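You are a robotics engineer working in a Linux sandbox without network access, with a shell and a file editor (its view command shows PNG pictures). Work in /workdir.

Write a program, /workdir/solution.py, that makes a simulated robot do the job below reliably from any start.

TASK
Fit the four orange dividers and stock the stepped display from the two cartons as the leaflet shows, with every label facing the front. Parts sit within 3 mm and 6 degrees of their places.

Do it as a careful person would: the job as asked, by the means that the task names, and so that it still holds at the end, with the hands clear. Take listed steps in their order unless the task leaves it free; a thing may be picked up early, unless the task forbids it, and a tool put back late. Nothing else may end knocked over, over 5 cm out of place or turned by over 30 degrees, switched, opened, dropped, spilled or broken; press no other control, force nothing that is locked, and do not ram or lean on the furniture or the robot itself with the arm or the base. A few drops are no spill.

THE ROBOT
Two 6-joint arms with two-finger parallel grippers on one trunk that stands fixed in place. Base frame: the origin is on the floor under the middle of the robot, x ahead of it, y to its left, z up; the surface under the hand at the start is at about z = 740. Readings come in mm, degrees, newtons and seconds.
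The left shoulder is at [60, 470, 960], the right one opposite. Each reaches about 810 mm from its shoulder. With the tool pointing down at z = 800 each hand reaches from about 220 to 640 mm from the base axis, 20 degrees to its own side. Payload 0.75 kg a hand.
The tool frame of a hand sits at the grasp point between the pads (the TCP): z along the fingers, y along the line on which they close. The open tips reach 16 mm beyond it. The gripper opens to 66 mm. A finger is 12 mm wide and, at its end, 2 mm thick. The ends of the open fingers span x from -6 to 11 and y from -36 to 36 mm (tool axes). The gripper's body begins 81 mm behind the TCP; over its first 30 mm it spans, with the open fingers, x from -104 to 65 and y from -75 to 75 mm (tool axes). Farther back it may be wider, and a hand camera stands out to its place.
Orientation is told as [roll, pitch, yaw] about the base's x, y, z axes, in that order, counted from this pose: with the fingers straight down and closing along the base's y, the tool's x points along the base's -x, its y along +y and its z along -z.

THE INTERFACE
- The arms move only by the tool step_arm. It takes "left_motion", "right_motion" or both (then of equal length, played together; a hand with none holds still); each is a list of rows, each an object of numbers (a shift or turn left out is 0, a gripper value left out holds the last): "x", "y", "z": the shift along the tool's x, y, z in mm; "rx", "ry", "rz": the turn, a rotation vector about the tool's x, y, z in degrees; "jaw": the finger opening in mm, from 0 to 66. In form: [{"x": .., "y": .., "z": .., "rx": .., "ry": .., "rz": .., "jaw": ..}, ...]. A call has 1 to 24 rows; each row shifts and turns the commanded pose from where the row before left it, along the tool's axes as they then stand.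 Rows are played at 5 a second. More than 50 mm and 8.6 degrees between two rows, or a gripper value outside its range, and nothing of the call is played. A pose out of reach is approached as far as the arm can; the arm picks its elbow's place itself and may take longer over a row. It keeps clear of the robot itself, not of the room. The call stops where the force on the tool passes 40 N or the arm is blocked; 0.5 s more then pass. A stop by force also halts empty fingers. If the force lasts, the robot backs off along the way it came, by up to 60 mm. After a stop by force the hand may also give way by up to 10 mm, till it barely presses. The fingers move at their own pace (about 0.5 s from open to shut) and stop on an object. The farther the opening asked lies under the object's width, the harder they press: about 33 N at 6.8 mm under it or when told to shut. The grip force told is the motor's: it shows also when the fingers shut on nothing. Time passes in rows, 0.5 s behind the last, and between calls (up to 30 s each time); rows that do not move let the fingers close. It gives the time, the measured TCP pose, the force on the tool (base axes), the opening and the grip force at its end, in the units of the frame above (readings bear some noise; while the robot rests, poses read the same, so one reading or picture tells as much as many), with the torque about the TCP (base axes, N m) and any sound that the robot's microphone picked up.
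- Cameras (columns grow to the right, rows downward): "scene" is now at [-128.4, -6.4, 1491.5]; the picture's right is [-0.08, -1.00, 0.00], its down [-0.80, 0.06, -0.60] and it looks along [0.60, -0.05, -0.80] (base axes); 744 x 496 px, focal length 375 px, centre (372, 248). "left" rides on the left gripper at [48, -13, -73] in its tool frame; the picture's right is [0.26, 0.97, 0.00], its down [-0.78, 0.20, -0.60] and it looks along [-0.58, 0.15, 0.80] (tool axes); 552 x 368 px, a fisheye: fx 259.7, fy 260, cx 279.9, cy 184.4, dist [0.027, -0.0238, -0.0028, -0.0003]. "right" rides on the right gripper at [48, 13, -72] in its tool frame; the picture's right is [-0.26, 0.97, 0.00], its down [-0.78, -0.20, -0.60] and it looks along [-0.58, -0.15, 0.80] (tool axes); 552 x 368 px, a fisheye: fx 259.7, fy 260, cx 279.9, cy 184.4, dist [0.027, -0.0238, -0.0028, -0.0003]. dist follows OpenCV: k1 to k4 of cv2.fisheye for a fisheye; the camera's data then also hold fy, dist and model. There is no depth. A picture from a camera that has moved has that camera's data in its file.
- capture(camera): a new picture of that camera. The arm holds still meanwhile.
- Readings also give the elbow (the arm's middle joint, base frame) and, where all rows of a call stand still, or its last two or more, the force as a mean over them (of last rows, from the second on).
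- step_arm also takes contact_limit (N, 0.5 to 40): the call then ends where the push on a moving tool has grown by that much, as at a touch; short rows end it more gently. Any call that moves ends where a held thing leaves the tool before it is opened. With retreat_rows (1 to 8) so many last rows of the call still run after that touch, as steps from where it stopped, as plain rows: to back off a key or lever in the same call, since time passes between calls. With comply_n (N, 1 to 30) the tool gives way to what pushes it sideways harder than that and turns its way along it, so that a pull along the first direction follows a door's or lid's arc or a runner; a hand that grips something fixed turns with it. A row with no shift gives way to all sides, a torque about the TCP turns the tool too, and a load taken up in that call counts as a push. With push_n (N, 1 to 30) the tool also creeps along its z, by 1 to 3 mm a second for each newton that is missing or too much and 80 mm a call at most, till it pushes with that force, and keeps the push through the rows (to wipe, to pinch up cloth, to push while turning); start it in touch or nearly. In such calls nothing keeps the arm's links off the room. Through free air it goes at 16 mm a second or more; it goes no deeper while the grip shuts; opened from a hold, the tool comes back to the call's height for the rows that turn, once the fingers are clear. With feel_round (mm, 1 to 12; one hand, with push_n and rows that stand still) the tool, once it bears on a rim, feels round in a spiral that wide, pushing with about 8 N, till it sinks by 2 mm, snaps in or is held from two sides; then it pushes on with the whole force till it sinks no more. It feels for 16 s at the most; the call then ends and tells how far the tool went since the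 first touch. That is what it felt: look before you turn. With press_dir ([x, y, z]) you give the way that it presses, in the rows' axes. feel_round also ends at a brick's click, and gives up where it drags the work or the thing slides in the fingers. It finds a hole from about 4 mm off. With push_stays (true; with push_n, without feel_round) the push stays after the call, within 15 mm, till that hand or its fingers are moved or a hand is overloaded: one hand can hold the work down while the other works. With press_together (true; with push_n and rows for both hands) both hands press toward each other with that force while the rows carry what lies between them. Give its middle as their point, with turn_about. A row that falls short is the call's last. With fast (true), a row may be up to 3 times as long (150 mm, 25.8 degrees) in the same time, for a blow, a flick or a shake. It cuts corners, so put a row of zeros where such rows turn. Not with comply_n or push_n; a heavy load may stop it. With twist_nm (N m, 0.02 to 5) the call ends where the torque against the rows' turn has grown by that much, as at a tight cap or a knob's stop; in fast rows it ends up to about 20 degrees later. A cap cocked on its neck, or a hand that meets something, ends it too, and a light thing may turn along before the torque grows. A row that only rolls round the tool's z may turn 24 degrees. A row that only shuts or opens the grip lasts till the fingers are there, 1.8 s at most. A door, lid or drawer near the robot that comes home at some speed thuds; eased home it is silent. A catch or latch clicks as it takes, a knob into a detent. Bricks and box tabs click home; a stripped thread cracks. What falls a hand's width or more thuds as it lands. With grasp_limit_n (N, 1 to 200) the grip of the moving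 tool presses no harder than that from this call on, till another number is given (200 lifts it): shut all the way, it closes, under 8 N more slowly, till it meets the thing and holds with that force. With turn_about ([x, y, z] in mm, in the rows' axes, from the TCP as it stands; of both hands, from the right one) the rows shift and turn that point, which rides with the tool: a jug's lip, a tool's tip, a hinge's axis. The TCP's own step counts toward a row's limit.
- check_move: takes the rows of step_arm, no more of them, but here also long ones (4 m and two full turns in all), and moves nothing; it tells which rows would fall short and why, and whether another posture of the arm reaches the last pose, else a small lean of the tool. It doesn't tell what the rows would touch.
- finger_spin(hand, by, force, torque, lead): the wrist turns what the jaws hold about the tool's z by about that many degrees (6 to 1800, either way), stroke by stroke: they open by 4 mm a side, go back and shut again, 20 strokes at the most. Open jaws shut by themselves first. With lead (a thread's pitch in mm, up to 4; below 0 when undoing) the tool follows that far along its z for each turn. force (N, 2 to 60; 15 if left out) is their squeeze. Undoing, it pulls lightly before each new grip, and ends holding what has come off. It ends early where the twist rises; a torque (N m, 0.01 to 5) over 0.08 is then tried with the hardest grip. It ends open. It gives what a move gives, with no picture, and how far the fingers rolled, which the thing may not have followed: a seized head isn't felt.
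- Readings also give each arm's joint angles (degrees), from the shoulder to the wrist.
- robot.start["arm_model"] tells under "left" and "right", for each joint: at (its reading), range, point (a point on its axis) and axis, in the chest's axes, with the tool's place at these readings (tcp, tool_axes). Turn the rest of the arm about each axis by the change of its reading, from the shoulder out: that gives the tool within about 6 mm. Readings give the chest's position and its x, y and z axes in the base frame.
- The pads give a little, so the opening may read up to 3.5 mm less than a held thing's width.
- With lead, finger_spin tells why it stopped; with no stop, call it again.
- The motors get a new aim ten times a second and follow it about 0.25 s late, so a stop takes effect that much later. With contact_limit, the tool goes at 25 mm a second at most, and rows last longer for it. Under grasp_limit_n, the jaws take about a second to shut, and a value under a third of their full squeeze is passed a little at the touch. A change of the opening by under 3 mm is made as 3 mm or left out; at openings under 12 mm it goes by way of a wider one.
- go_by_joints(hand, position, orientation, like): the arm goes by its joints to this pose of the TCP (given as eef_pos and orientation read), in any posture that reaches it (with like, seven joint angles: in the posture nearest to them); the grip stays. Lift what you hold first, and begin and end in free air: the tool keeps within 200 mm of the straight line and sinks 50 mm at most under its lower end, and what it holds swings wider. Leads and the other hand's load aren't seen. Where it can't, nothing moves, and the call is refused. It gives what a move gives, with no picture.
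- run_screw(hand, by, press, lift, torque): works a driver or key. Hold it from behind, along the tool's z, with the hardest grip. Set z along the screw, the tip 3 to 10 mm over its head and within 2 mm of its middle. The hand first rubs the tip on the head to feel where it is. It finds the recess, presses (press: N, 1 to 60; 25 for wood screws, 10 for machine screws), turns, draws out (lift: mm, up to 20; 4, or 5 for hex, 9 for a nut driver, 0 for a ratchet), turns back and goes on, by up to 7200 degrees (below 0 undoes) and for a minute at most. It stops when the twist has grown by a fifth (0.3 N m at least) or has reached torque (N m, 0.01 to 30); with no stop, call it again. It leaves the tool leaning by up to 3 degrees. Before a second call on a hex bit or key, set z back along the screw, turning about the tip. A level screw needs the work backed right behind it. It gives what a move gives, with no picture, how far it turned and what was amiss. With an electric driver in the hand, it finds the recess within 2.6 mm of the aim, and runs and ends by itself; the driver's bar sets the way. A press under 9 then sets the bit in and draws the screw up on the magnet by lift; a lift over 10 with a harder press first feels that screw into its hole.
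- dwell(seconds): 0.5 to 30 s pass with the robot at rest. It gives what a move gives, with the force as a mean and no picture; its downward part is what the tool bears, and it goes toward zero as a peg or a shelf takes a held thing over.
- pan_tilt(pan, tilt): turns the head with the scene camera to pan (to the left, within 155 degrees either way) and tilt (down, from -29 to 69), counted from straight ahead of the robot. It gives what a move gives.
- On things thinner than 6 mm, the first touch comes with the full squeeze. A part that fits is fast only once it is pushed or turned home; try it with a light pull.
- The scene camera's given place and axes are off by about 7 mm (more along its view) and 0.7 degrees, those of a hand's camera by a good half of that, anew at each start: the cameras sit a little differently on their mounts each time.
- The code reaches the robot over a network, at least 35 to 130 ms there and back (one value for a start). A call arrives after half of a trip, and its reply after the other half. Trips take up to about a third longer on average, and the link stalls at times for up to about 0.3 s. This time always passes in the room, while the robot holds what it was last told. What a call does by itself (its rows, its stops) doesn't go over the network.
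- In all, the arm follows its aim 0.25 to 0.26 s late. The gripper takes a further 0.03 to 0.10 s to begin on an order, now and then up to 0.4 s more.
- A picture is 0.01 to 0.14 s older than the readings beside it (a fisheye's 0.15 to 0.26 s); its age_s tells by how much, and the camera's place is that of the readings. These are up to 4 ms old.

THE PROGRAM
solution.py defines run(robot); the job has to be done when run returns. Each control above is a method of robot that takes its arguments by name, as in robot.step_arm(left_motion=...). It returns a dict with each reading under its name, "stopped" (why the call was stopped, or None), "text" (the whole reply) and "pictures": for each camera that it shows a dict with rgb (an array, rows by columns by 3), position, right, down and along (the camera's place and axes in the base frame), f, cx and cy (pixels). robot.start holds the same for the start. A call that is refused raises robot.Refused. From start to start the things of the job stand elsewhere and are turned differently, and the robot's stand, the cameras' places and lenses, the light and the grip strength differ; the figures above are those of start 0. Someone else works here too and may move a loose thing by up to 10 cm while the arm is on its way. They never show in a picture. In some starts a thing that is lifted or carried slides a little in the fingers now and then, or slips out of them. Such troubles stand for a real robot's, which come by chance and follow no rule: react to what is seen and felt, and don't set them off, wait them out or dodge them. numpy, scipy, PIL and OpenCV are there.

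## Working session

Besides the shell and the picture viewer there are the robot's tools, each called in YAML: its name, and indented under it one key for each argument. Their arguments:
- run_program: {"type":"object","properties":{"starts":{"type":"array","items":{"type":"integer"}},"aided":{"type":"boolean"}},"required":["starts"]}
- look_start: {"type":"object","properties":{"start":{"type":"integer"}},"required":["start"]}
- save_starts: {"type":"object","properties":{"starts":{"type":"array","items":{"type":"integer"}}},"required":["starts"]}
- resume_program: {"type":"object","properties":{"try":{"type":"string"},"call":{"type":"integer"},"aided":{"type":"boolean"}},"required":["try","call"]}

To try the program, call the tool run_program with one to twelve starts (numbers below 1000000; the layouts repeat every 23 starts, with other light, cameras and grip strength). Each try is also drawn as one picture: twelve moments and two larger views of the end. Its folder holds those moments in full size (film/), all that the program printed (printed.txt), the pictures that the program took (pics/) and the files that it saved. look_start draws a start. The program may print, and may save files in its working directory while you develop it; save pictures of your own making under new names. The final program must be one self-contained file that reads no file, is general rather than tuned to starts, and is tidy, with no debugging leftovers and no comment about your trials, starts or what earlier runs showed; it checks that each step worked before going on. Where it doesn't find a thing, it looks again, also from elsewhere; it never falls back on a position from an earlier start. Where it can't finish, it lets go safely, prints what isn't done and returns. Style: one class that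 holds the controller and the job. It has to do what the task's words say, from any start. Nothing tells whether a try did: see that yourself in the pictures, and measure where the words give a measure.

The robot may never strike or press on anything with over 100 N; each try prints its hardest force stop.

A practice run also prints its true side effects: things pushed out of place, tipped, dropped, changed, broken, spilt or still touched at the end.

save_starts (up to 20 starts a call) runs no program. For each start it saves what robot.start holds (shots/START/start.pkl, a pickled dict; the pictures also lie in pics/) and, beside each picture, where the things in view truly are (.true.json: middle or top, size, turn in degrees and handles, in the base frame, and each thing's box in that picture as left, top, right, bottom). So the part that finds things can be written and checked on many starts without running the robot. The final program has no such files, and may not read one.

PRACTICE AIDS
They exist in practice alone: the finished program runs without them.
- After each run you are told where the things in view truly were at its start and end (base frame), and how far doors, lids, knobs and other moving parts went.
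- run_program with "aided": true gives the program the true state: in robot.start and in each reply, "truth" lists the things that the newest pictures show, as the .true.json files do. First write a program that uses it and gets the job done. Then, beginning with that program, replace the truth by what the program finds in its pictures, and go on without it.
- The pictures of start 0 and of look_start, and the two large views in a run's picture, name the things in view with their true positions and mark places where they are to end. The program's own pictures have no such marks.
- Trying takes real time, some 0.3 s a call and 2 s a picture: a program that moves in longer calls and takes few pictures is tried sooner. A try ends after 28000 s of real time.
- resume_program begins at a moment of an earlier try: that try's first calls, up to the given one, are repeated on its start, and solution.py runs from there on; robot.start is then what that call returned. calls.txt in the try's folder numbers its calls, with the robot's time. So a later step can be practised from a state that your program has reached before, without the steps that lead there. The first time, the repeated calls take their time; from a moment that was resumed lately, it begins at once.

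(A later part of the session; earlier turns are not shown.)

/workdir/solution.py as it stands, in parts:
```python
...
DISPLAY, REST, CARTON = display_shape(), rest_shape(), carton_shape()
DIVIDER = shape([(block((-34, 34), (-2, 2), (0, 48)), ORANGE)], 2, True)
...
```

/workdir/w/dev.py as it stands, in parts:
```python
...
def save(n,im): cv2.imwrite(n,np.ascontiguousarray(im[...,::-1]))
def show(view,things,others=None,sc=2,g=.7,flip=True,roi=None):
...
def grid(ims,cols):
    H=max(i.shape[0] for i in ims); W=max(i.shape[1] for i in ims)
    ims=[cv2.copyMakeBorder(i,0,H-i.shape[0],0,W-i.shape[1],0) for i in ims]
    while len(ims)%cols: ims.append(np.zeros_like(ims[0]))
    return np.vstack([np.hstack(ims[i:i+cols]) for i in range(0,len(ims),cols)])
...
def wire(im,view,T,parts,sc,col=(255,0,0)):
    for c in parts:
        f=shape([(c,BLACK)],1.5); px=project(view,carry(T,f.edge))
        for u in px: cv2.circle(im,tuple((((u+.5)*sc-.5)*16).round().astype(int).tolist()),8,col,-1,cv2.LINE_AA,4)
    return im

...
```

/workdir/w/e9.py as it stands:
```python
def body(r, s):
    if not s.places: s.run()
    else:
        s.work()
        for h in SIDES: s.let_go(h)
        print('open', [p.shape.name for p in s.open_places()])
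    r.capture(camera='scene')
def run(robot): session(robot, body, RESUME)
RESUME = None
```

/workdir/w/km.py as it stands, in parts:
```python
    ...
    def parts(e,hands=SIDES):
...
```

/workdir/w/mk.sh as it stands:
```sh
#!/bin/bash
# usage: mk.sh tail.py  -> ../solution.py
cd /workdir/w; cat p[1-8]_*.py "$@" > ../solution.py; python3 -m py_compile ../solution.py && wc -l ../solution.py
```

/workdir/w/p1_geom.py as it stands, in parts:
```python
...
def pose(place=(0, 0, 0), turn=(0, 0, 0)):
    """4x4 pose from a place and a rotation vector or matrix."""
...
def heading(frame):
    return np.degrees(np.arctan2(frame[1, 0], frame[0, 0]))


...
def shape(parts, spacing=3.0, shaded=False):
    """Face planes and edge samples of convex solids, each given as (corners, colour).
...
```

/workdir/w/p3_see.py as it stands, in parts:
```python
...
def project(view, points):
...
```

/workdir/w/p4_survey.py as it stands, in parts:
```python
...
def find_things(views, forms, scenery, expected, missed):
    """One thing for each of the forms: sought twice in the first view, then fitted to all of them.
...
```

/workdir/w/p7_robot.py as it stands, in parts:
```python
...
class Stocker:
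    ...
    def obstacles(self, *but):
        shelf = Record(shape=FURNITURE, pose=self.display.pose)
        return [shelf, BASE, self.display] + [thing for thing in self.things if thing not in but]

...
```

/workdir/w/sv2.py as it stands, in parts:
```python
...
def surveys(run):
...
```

```bash
cd /workdir/w && cat p3_see.py p4_fit.py
```

```text
# ------------------------------------------------------------------ pictures


def make_view(picture):
    """A picture with its lens and the pose of its camera."""
    axes = np.array([picture['right'], picture['down'], picture['along']]).T
    frame = pose(picture['position'], Rotation.from_matrix(axes).as_matrix())
    image = np.asarray(picture['rgb'], np.float32)
    view = Record(image=image, light=(image / 255) ** GAMMA, pose=frame, guess=frame, blockers=[],
                  dist=picture.get('dist'), focal=np.array([picture['f'], picture.get('fy', picture['f'])]),
                  centre=np.array([picture['cx'], picture['cy']]), free=np.zeros(image.shape[:2], np.uint8))
    view.free[3:-3, 3:-3] = 1
    view.grey = np.log(cv2.GaussianBlur(image.mean(2), (0, 0), 0.6) + 15)
    if view.dist is not None:
        rows, columns = np.indices(view.free.shape)
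        view.free[np.hypot(columns - view.centre[0], rows - view.centre[1]) > LENS_RADIUS] = 0
    return view


def bend(view, angle):
    return 1 + sum(k * angle ** (2 * n + 2) for n, k in enumerate(view.dist))


def project(view, points):
    local = (points - view.pose[:3, 3]) @ view.pose[:3, :3]
    if view.dist is None:
        return local[..., :2] / np.maximum(local[..., 2:], 1) * view.focal + view.centre
    off = norm(local[..., :2]) + 1e-9
    angle = np.minimum(np.arctan2(off, local[..., 2]), 1.45)
    return local[..., :2] * (angle * bend(view, angle) / off)[..., None] * view.focal + view.centre


def rays_of(view, pixels):
    flat = (pixels - view.centre) / view.focal
    if view.dist is not None:
        angle = off = norm(flat) + 1e-9
        for _ in range(5):
            angle = np.minimum(off / bend(view, angle), 1.45)
        flat = flat * (np.tan(angle) / off)[..., None]
    return unit(np.concatenate([flat, np.ones_like(flat[..., :1])], -1)) @ view.pose[:3, :3].T


def lookup(image, pixels, method=cv2.INTER_LINEAR):
    """The image's values at any array of pixels; zero outside of it."""
    flat = np.asarray(pixels, np.float32).reshape(-1, 2)
    padded = np.resize(flat, (len(flat) // 1024 + 1, 1024, 2))
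    values = cv2.remap(image, padded, None, method).reshape(-1, *image.shape[2:])
    return values[:len(flat)].reshape(*pixels.shape[:-1], *image.shape[2:])


def is_free(view, pixels):
    return lookup(view.free, pixels, cv2.INTER_NEAREST) > 0


def pixel_rates(view, points, pivot):
    """How the points' pixels move with each of the six numbers of a nudge: (points, 2, 6)."""
    base = project(view, points)
    shift = np.stack([project(view, points + 0.05 * axis) - base for axis in (X, Y, Z)], -1) / 0.05
    return np.concatenate([shift, np.radians(np.cross((points - pivot)[:, None], shift))], -1)


def outline(view, thing, others):
    """The samples of the thing's edges that should show as a change of colour or, at a crease, of shade."""
    form, eye = thing.shape, view.pose[:3, 3]
    facing = np.einsum('nsk,nk->ns', form.sides, carry(inverse(thing.pose), eye) - form.edge) > 0
    crease = facing.all(1) & (form.sides.prod(1).sum(1) < 0.3) & form.shaded
    index = np.flatnonzero((facing[:, 0] != facing[:, 1]) | crease)
    index = index[is_free(view, project(view, carry(thing.pose, form.edge[index])))]
    if not len(index):
        return Record(index=index)

    def moved(by):
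        return project(view, carry(thing.pose, form.edge[index] + by))

    pixels = moved(0)
    along = (moved(0.1 * form.along[index]) - pixels) * 10
    normals = unit(along[:, ::-1] * [-1, 1])
    normals *= np.sign(((moved(0.1 * form.sides[index].sum(1)) - pixels) * normals).sum(1))[:, None]
    probes = pixels + np.array([-2, -0.3, 0.3, 2])[:, None, None] * normals
    _, which, solid, colour = cast(eye, rays_of(view, probes.reshape(-1, 2)), [thing] + others)
    which, solid, colour = which.reshape(4, -1), solid.reshape(4, -1), colour.reshape(4, -1, 3)
    distinct = ((norm(colour[2] - colour[1]) > 0.15) | (form.shaded & (which[2] != 0))
                | (crease[index] & (solid[2] == solid[1])))
    keep = ((which[1] == 0) & (solid[1] == form.owner[index]) & distinct
            & (norm(colour[0] - colour[1]) < 0.15) & (norm(colour[3] - colour[2]) < 0.15))
    return Record(index=index[keep], normals=normals[keep], inside=colour[1, keep], outside=colour[2, keep],
                  length=np.minimum(norm(along[keep]), 6), shaded=form.shaded)


def find_edges(view, pixels, marks, reach):
    """Looks along the marks' normals for their change of colour: offsets in pixels, and which were found."""
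    steps = np.arange(-reach - 1.5, reach + 1.6, 0.5)
    sideways = np.array([-1.2, 0, 1.2])[:, None, None, None] * (marks.normals[:, ::-1] * [-1, 1])[:, None]
    probes = pixels[:, None] + steps[:, None] * marks.normals[:, None] + sideways
    profile = lookup(view.light, probes, cv2.INTER_CUBIC).mean(0)
    rise = (profile[:, 4:] + 2 * profile[:, 3:-1] - 2 * profile[:, 1:-3] - profile[:, :-4]) / 4
    change = marks.outside ** GAMMA - marks.inside ** GAMMA
    expected = norm(change) / norm(marks.outside ** GAMMA + marks.inside ** GAMMA)
    slope = np.einsum('nsc,nc->ns', rise, unit(change))
    if marks.shaded:
        trust = np.minimum(expected, 0.6)[:, None]
        slope, expected = trust * slope + (1 - trust) * norm(rise), expected / 2
    steps, light = steps[3:-3], norm(profile[:, 3:-3]) + 0.01
    peaks = (slope[:, 1:-1] >= slope[:, :-2]) & (slope[:, 1:-1] >= slope[:, 2:])
    best = (peaks * slope[:, 1:-1] / light ** 0.6 * np.exp(-0.5 * (steps / reach) ** 2)).argmax(1)
    rows = np.arange(len(best))
    before, peak, after = (slope[rows, best + k] for k in range(3))
    offsets = steps[best] + np.clip(0.25 * (before - after) / (before - 2 * peak + after - 1e-12), -0.5, 0.5)
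    return offsets, peaks[rows, best] & (peak / light[rows, best] > np.maximum(0.045, 0.13 * expected))


def spread(*spans):
    """Every combination of the given values, one in each row."""
    return np.stack(np.meshgrid(*spans, indexing='ij'), -1).reshape(-1, len(spans))


def edge_scores(view, thing, others, options, blur):
    """How well the thing's outline meets the picture's edges at each of many poses near its own."""
    marks = outline(view, thing, others)
    if not len(marks.index):
        return np.zeros(len(options))
    few = slice(None, None, len(marks.index) // 250 + 1)
    pixels = project(view, carry_each(options, thing.shape.edge[marks.index[few]]))
    image = np.log(cv2.GaussianBlur(view.image, (0, 0), blur) + 12)
    step, other = (lookup(image, pixels + blur * way) - lookup(image, pixels - blur * way)
                   for way in (marks.normals[few], marks.normals[few, ::-1] * [-1, 1]))
    change = np.log((marks.outside + 0.06) / (marks.inside + 0.06))[few]
    agreement = np.tanh(4 * np.einsum('mnc,nc->mn', step, change) / (norm(change) ** 2 + 0.3))
    if marks.shaded:
        trust = np.minimum(norm(change) / 2, 0.6)
        agreement = trust * agreement + (1 - trust) * (np.tanh(4 * norm(step)) - np.tanh(4 * norm(other)))
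    return agreement * is_free(view, pixels) @ marks.length[few] / marks.length[few].sum()


def depth_map(view, things):
    """The distance to the nearest of the things at or beside every fourth pixel."""
    height, width = view.free.shape
    pixels = spread(np.arange(0, height + 3, 4), np.arange(0, width + 3, 4))[:, ::-1]
    depth = cast(view.pose[:3, 3], rays_of(view, pixels), things)[0].reshape((height + 6) // 4, -1)
    return cv2.erode(np.minimum(depth, 1e4).astype(np.float32), np.ones((3, 3)))


def label_in_view(view, frame, label, depth):
    """The label's points, their pixels and how well each is seen."""
    points = carry(frame, label.points)
    pixels, sight = project(view, points), view.pose[:3, 3] - points
    facing = (label.normals @ frame[:3, :3].T * unit(sight)).sum(-1)
    clear = is_free(view, pixels) & (lookup(depth, pixels / 4, cv2.INTER_NEAREST) > norm(sight) - 3)
    return points, pixels, (np.clip((facing - 0.2) / 0.25, 0, 1) * clear).astype(np.float32)


def band(layers, weight, blur):
    """The layers without their grain and without their shading."""
    stack = np.dstack([layers * weight[..., None], weight + 1e-4]).astype(np.float32)
    fine, broad = (cv2.GaussianBlur(stack, (0, 0), sigma) for sigma in (blur, 3.5 + blur))
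    return fine[..., :-1] / fine[..., -1:] - broad[..., :-1] / broad[..., -1:]


# ------------------------------------------------------------------ fitting poses to pictures


def firmness(*spreads):
    """The information matrix of a nudge whose six numbers have these standard deviations."""
    return np.diag(1 / np.square(spreads))


def edge_evidence(view, thing, marks, reach):
    """Normal equations for a nudge of the thing that brings its edges onto those in the picture.

    With them come the length of the edges that agree already, and that of all.
    """
    points = carry(thing.pose, (thing.shape.edge + thing.shape.trim)[marks.index])
    offsets, found = find_edges(view, project(view, points), marks, reach)
    rates = np.einsum('nk,nkj->nj', marks.normals, pixel_rates(view, points, thing.pose[:3, 3]))
    scale = max(0.45, reach / 4)
    weights = found / (1 + (offsets / scale) ** 2) ** 2 * marks.length / 25 / scale ** 2
    agreement = found / (1 + (offsets / max(scale, marks.shaded)) ** 2) ** 2
    matrix, vector = rates.T @ (rates * weights[:, None]), rates.T @ (weights * offsets)
    return matrix, vector, agreement @ marks.length, marks.length.sum()


def likeness(ink, seen, weight):
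    """The correlation of a label with what is seen of it, and the ratio of their strengths."""
    ink_power, seen_power = (weight * ink ** 2).sum() + 1e-6, (weight * seen ** 2).sum() + 1e-6
    return (weight * ink * seen).sum() / np.sqrt(ink_power * seen_power), np.sqrt(seen_power / ink_power), ink_power


def label_score(view, frame, form, depth, blur=1.3):
    """How surely the labels show at this pose: correlation, less for a scrap of a label."""
    best = 0
    for label in form.labels:
        _, pixels, weight = label_in_view(view, frame, label, depth)
        if weight.sum() > 150:
            ink, seen = np.moveaxis(band(np.dstack([label.ink, lookup(view.grey, pixels)]), weight, blur), -1, 0)
            correlation, _, power = likeness(ink, seen, weight)
            best = max(best, correlation * power / (power + 1))
    return best


def best_turn(view, frame, form, depth, turns):
    """The best score of the labels for any of these turns about the thing's own axis, and that turn."""
    return max((label_score(view, turned(frame, turn), form, depth, 1.8), turn) for turn in turns)


def sticker_side(view, can, scenery):
    """1 if the can's sticker is on the side where its pose puts it, -1 if on the other, 0 if neither side shows."""
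    depth = depth_map(view, around(can, view, scenery))
    for side, turn in ((1, 0), (-1, 180)):
        pieces = [label_in_view(view, turned(can.pose, turn), piece, depth)[1:] for piece in STICKER]
        if min(weight.mean() for _, weight in pieces) > 0.2:
            spot, cap = (np.average(lookup(view.grey, pixels), weights=weight) for pixels, weight in pieces)
            return side if spot > cap + 0.7 else -side
    return 0


def label_evidence(view, thing, depth, reach):
    """Normal equations for a nudge of the thing that brings its labels onto those in the picture."""
    matrix, vector, blur = np.zeros((6, 6)), np.zeros(6), max(0.8, reach / 4)
    for label in thing.shape.labels:
        points, pixels, weight = label_in_view(view, thing.pose, label, depth)
        if weight.sum() < 150:
            continue
        slope = np.dstack([lookup(view.grey, pixels + step) - lookup(view.grey, pixels - step)
                           for step in np.eye(2) / 2])
        rates = pixel_rates(view, points.reshape(-1, 3), thing.pose[:3, 3]).reshape(*slope.shape, 6)
        layers = np.dstack([label.ink, lookup(view.grey, pixels), np.einsum('hwk,hwkj->hwj', slope, rates)])
        layers, weight = band(layers, weight, blur).reshape(-1, 8), weight.ravel()
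        correlation, gain, _ = likeness(layers[:, 0], layers[:, 1], weight)
        if correlation > 0.35:
            misses, rates = gain * layers[:, 0] - layers[:, 1], layers[:, 2:]
            noise = np.average(misses ** 2, weights=weight)
            weight = weight / (1 + misses ** 2 / (9 * noise)) / (noise * 250 * blur ** 2)
            matrix += rates.T @ (rates * weight[:, None])
            vector += rates.T @ (weight * misses)
    return matrix, vector


def as_camera_nudge(view, thing):
    """The nudge of the thing that looks the same as a nudge of the camera: 6x6."""
    out = -np.eye(6)
    out[:3, 3:] = np.radians(np.cross(np.eye(3), view.pose[:3, 3] - thing.pose[:3, 3])).T
    return out


def around(thing, view, scenery):
    """All that may hide the thing in the view."""
    return [other for other in scenery + view.blockers if other is not thing]


def fit(views, shown, loose, scenery, reaches, labels=True):
    """Moves the cameras and the loose things until the shown things match the pictures.

    Each of them is tied to its .guess by its .firm. The shown things get a .match from 0 to 1.
    """
    movers = views + loose
    pairs = [Record(view=view, thing=thing) for thing in shown for view in views]
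    for pair in pairs:
        pair.others = around(pair.thing, pair.view, scenery)
        pair.depth = depth_map(pair.view, pair.others) if labels and pair.thing.shape.labels else None
    for turn, reach in enumerate(reaches):
        matrix, vector = np.zeros((6 * len(movers),) * 2), np.zeros(6 * len(movers))
        for thing in shown:
            thing.agreed = thing.seen = 0
        for pair in pairs:
            view, thing = pair.view, pair.thing
            if turn == 0 or reach != reaches[turn - 1] or thing.shape.shaded:
                pair.marks = outline(view, thing, pair.others)
            if not len(pair.marks.index):
                continue
            normal, right, agreed, seen = edge_evidence(view, thing, pair.marks, reach)
            thing.agreed, thing.seen = thing.agreed + agreed, thing.seen + seen
            if pair.depth is not None:
                more = label_evidence(view, thing, pair.depth, reach)
                normal, right = normal + more[0], right + more[1]
            link = np.hstack([as_camera_nudge(view, thing) * (mover is view) + np.eye(6) * (mover is thing)
                              for mover in movers])
            matrix += link.T @ normal @ link
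            vector += link.T @ right
        spans = [slice(6 * place, 6 * place + 6) for place in range(len(movers))]
        for mover, span in zip(movers, spans):
            mover.evidence = matrix[span, span].copy()
            matrix[span, span] += mover.firm
            vector[span] += mover.firm @ difference(mover.pose, mover.guess)
        doubt = np.linalg.inv(matrix)
        for mover, span in zip(movers, spans):
            mover.pose, mover.doubt = nudged(mover.pose, doubt[span] @ vector), doubt[span, span]
    for thing in shown:
        thing.match = thing.agreed / (thing.seen + 20)


def steady(view):
    """A copy of the view whose camera a fit leaves where it is."""
    return Record(**{**vars(view), 'guess': view.pose, 'firm': 1e6 * np.eye(6)})


def turned(frame, angle):
    return frame @ pose(turn=Z * angle)


def peaks(scores, places, apart, count):
    """The indices of the best scores whose places lie apart."""
    scores, chosen = scores.copy(), []
    while len(chosen) < count and np.isfinite(scores.max()):
        chosen.append(scores.argmax())
        scores[norm(places - places[chosen[-1]]) < apart] = -np.inf
    return chosen


def locate(view, thing, scenery, span, rise, any_heading):
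    """The best fit of a resting thing within span of its place and about rise of its height, as a new record."""
    form, others = thing.shape, around(thing, view, scenery)
    depth, camera = depth_map(view, others) if form is not DIVIDER else None, steady(view)
    scenery = [other for other in scenery if other is not thing]
    shifts = spread(*[np.linspace(-span, span, 2 * round(span / 1.8) + 1)] * 2, (-rise, 0, rise))
    oval, tilts = form in (TALC, GLUE), (3, 1.5) if form is DIVIDER else (3, 3) if form.upright else (0.2, 0.2)
    options, scores = [], []
    headings = (0, 180) if form is BOX or form.upright else range(0, 180, 20) if oval else (0,)
    for turn in headings if any_heading else (0,):
        trial = Record(shape=form, pose=turned(thing.pose, turn))
        options += [shifted(trial.pose, shift) for shift in shifts]
        scores += list(edge_scores(view, trial, others, np.array(options[-len(shifts):]), 2.5))
    places = np.c_[np.array(options)[:, :2, 3], 6 * np.array(options)[:, :2, 0]]
    starts = [options[index] for index in peaks(np.array(scores), places, 4, 5)]
    trials = []
    for start in starts[:1] + [thing.pose] + starts[1:]:
        trial = Record(shape=form, pose=start, guess=pose(thing.pose[:3, 3], start[:3, :3]),
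                       firm=firmness(span / 3, span / 3, rise, *tilts, 8))
        fit([camera], [trial], [trial], scenery, (5, 4, 3, 3), labels=False)
        if form.labels and form is not BOX:
            turns = np.arange(-12, 13, 3)
            turns = turns if not any_heading else np.r_[turns, turns + 180] if oval else range(0, 360, 4)
            score, turn = best_turn(view, trial.pose, form, depth, turns)
            if score > 0.4:
                trial.pose, trial.guess = turned(trial.pose, turn), turned(trial.guess, turn)
        fit([camera], [trial], [trial], scenery, (4, 3, 3, 2, 2))
        trial.label = label_score(view, trial.pose, form, depth)
        if form.upright:
            trial.label = best_turn(view, trial.pose @ form.own, form.upright, depth, range(0, 360, 4))[0]
        trials.append(trial)
        if trial.match > 0.65 and trial.label > 0.7:
            break
    return max(trials, key=lambda trial: trial.match + trial.label)


def fit_held(view, form, start, grip, scenery, spreads, reaches):
    """The fit of a held thing whose shift and turn about the grip have these spreads: ahead, across the fingers, up."""
    across = view.tool[:3, 1]
    ahead = unit(np.cross(across, start[:3, 2]))
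    about_grip = np.eye(6)
    about_grip[:3, 3:] = np.radians(np.cross(np.eye(3), grip - start[:3, 3])).T
    link = np.kron(np.eye(2), [ahead, across, np.cross(ahead, across)]) @ about_grip
    trial = Record(shape=form, pose=start, guess=start, firm=link.T @ firmness(*spreads) @ link)
    fit([steady(view)], [trial], [trial], scenery, reaches)
    return trial


def portrait(view, thing, scenery):
    """A copy of the thing's shape with the very outline and looks that it has in this picture."""
    form, eye, others = Record(**vars(thing.shape)), view.pose[:3, 3], around(thing, view, scenery)
    marks = outline(view, thing, others)
    if len(marks.index):
        points = carry(thing.pose, form.edge[marks.index])
        offsets, found = find_edges(view, project(view, points), marks, 5)
        rates = np.einsum('nk,nkj->nj', marks.normals, pixel_rates(view, points, eye)[..., :3]) @ thing.pose[:3, :3]
        near = found * np.exp(-norm(form.edge[:, None] - form.edge[marks.index]) ** 2 / 30)
        form.trim = near @ (rates * (offsets / norm(rates) ** 2)[:, None]) / (near.sum(1, keepdims=True) + 0.05)
    height, width = view.free.shape
    pixels = spread(np.arange(0, height, 2.0), np.arange(0, width, 2.0))[:, ::-1]
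    rays = rays_of(view, pixels)
    depth, which = cast(eye, rays, [thing] + others)[:2]
    inside = cv2.erode(np.uint8((which == 0) & is_free(view, pixels)).reshape(height // 2, -1), np.ones((7, 7)))
    left, top, wide, high = cv2.boundingRect(inside)
    if inside.sum() > 900:
        layers = np.c_[carry(inverse(thing.pose), eye + rays * np.minimum(depth, 400)[:, None]),
                       -rays @ thing.pose[:3, :3] * inside.reshape(-1, 1), lookup(view.grey, pixels)]
        layers = layers.reshape(*inside.shape, 7)[top:top + high, left:left + wide]
        form.labels = [Record(points=layers[..., :3], normals=layers[..., 3:6], ink=layers[..., 6])]
    return form


def locate_held(view, thing, scenery):
    """The best fit of a held thing's portrait, as a new record.

    Unless it sits as it did, it is also sought lower down, and swung as far as its weight could take it.
    """
    form, grip, across = thing.portrait, carry(view.tool, thing.grasp.contact), view.tool[:3, 1]
    others = scenery + view.blockers
    depth = depth_map(view, others)

    def settled(start, spreads, reaches):
        trial = fit_held(view, form, start, grip, scenery, spreads, reaches)
        trial.label = label_score(view, trial.pose, form, depth)
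        trial.score = trial.match + trial.label
        return trial

    thin = thing.shape is DIVIDER
    play = (0.5, 0.4, 0.7, 1, 0.5, 1) if thin else (1.5, 0.5, 1.5, 1.5, 2.5, 1.2)
    trials = [settled(thing.pose, play, (5, 4, 3, 2, 2))]
    if thing.shape is BOX:
        squaring = np.degrees(np.cross(thing.pose[:3, 0], across)) * np.sign(thing.pose[:3, 0] @ across)
        for share in (0.3, 0.8):
            squared = nudged(thing.pose, np.r_[0, 0, 0, share * squaring], grip)
            trials.append(settled(squared, (1.5, 2, 2, 4, 2.5, 2), (7, 5, 4, 3, 2, 2)))
    if max(trial.label for trial in trials) < 0.8:
        shifts = spread(range(-6, 7, 3), range(-18, 4, 3)) @ [unit(np.cross(across, Z)), Z]
        options, scores, lever = [], [], grip - carry(thing.pose, form.middle) + 3 * Z
        hanging = np.degrees(np.arctan2(np.cross(lever, Z) @ across, lever[2]))
        for swing in np.arange(min(hanging, 0) // 4 - 5, max(hanging, 0) // 4 + 6) * 4:
            swung = Record(shape=form, pose=nudged(thing.pose, np.r_[0, 0, 0, swing * across], grip))
            options += [shifted(swung.pose, shift) for shift in shifts]
            scores += list(edge_scores(view, swung, others, np.array(options[-len(shifts):]), 4))
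        options = np.array(options)
        ends = carry_each(options, np.array([30 * X, -30 * X])).reshape(-1, 6)
        for index in peaks(np.array(scores), ends, 8, 4):
            trials.append(settled(options[index], (2, 0.5, 2, 1, 3, 1), (9, 9, 6, 6, 4, 3, 2, 2)))
    trials[0].score += 0.15 if thin else 0.05
    return max(trials, key=lambda trial: trial.score)


def likely_displays(view, options):
    """Of many poses of the display, three apart whose teal strips lie best on teal in the picture."""
    red, green, blue = np.moveaxis(cv2.GaussianBlur(view.image, (0, 0), 0.7) + 6, -1, 0)
    teal = np.clip((np.log(np.minimum(green, 1.1 * blue) / red) - 0.1) / 0.3, 0, 1) * view.free
    teal = cv2.GaussianBlur(teal, (0, 0), 1 if view.dist is None else 3)
    ys = np.r_[np.linspace(-205, 205, 24), -235, -222, 222, 235]
    points = np.array([(x, y, z) for x, z in ((0, 6), (0, 18), (88.6, 52), (176.9, 84), (176.9, 112)) for y in ys])
    pixels = project(view, carry_each(options, points))
    scores = lookup(teal, pixels) @ np.where(np.abs(points[:, 1]) < 214, 1, -1)
    return options[peaks(scores, pixels.reshape(len(options), -1) / np.sqrt(len(points)), 8, 3)]
```

```bash
cd /workdir/w && export OMP_NUM_THREADS=1 OPENBLAS_NUM_THREADS=1; cat > t.py <<'E'
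from sv2 import *
for run in sys.argv[1:]:
    n,s,views,w,ex,old=next(surveys(run))
    found=find_things(views,w,s.obstacles(),ex,[])
    r=[t for t in found if t.shape is REST][0]; o=[t for t in old if t.shape is REST][0]
    print(run,'new',r.pose[:3,3].round(),heading(r.pose),r.match,'old',o.pose[:3,3].round(),heading(o.pose),o.match)
    d=[t for t in found if t.shape is DIVIDER]; print('div mean',np.mean([t.pose[:3,3] for t in d],0),[round(heading(t.pose)) for t in d])
    ims=[]
    for v in views[:1]+views[1:7:3]:
        im=show(v,[],sc=2,flip=False); wire(im,v,r.pose,[p[0] for p in REST.parts[:1]],2,(255,0,0)); wire(im,v,o.pose,[p[0] for p in REST.parts[:1]],2,(0,0,255))
        c=project(v,r.pose[:3,3][None])[0]*2; x0=int(np.clip(c[0]-250,0,im.shape[1]-500)); y0=int(np.clip(c[1]-200,0,im.shape[0]-400)); ims.append(im[y0:y0+400,x0:x0+500])
    save(run+'.png',grid(ims,3))
E
python3 t.py 030_start462 & python3 t.py 030_start476; wait; python3 -c "
import cv2,numpy as np
cv2.imwrite('a.png',np.vstack([cv2.imread('030_start462.png'),cv2.imread('030_start476.png')]))"; rm 030_start4*.png
```

```text
030_start476 new [394.  74. 741.] 29.185774389789657 0.24513740999975484 old [402.  60. 741.] 29.68427927443859 0.38821617055969776
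div mean [402.44  59.03 747.94] [29, 28, 28, 28]
030_start462 new [463.   4. 737.] 19.471682078175114 0.14677510179524303 old [454.  30. 737.] 20.541287487994563 0.1890420137152897
div mean [461.79  12.83 744.42] [21, 22, 26, 24]
```

View /workdir/w/a.png

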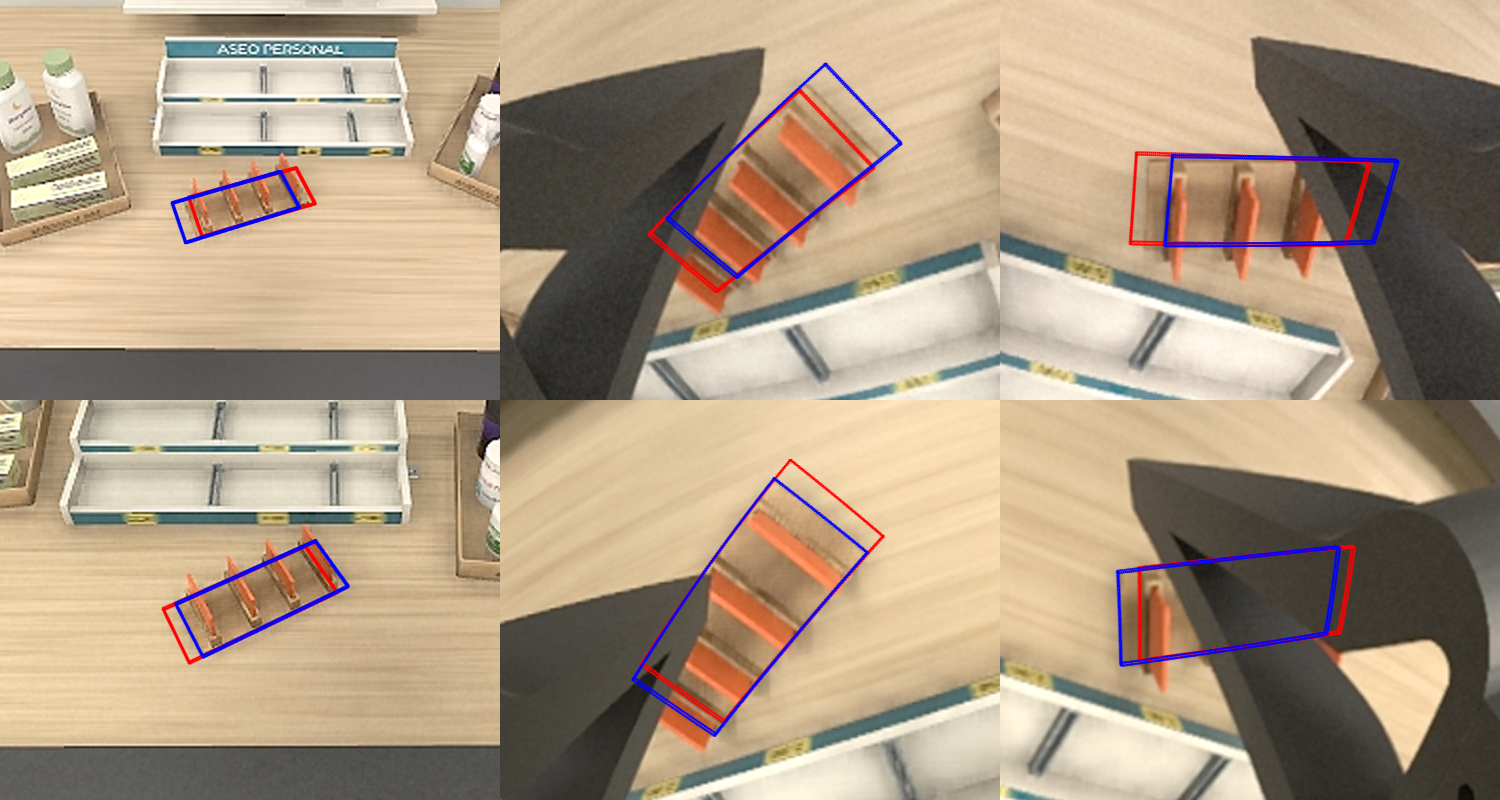

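```bash
cd /workdir/w && mkdir -p bak34 && cp p[1-8]_*.py bak34/ && ./mk.sh rec.py e9.py
```

```text
2228 ../solution.py
```

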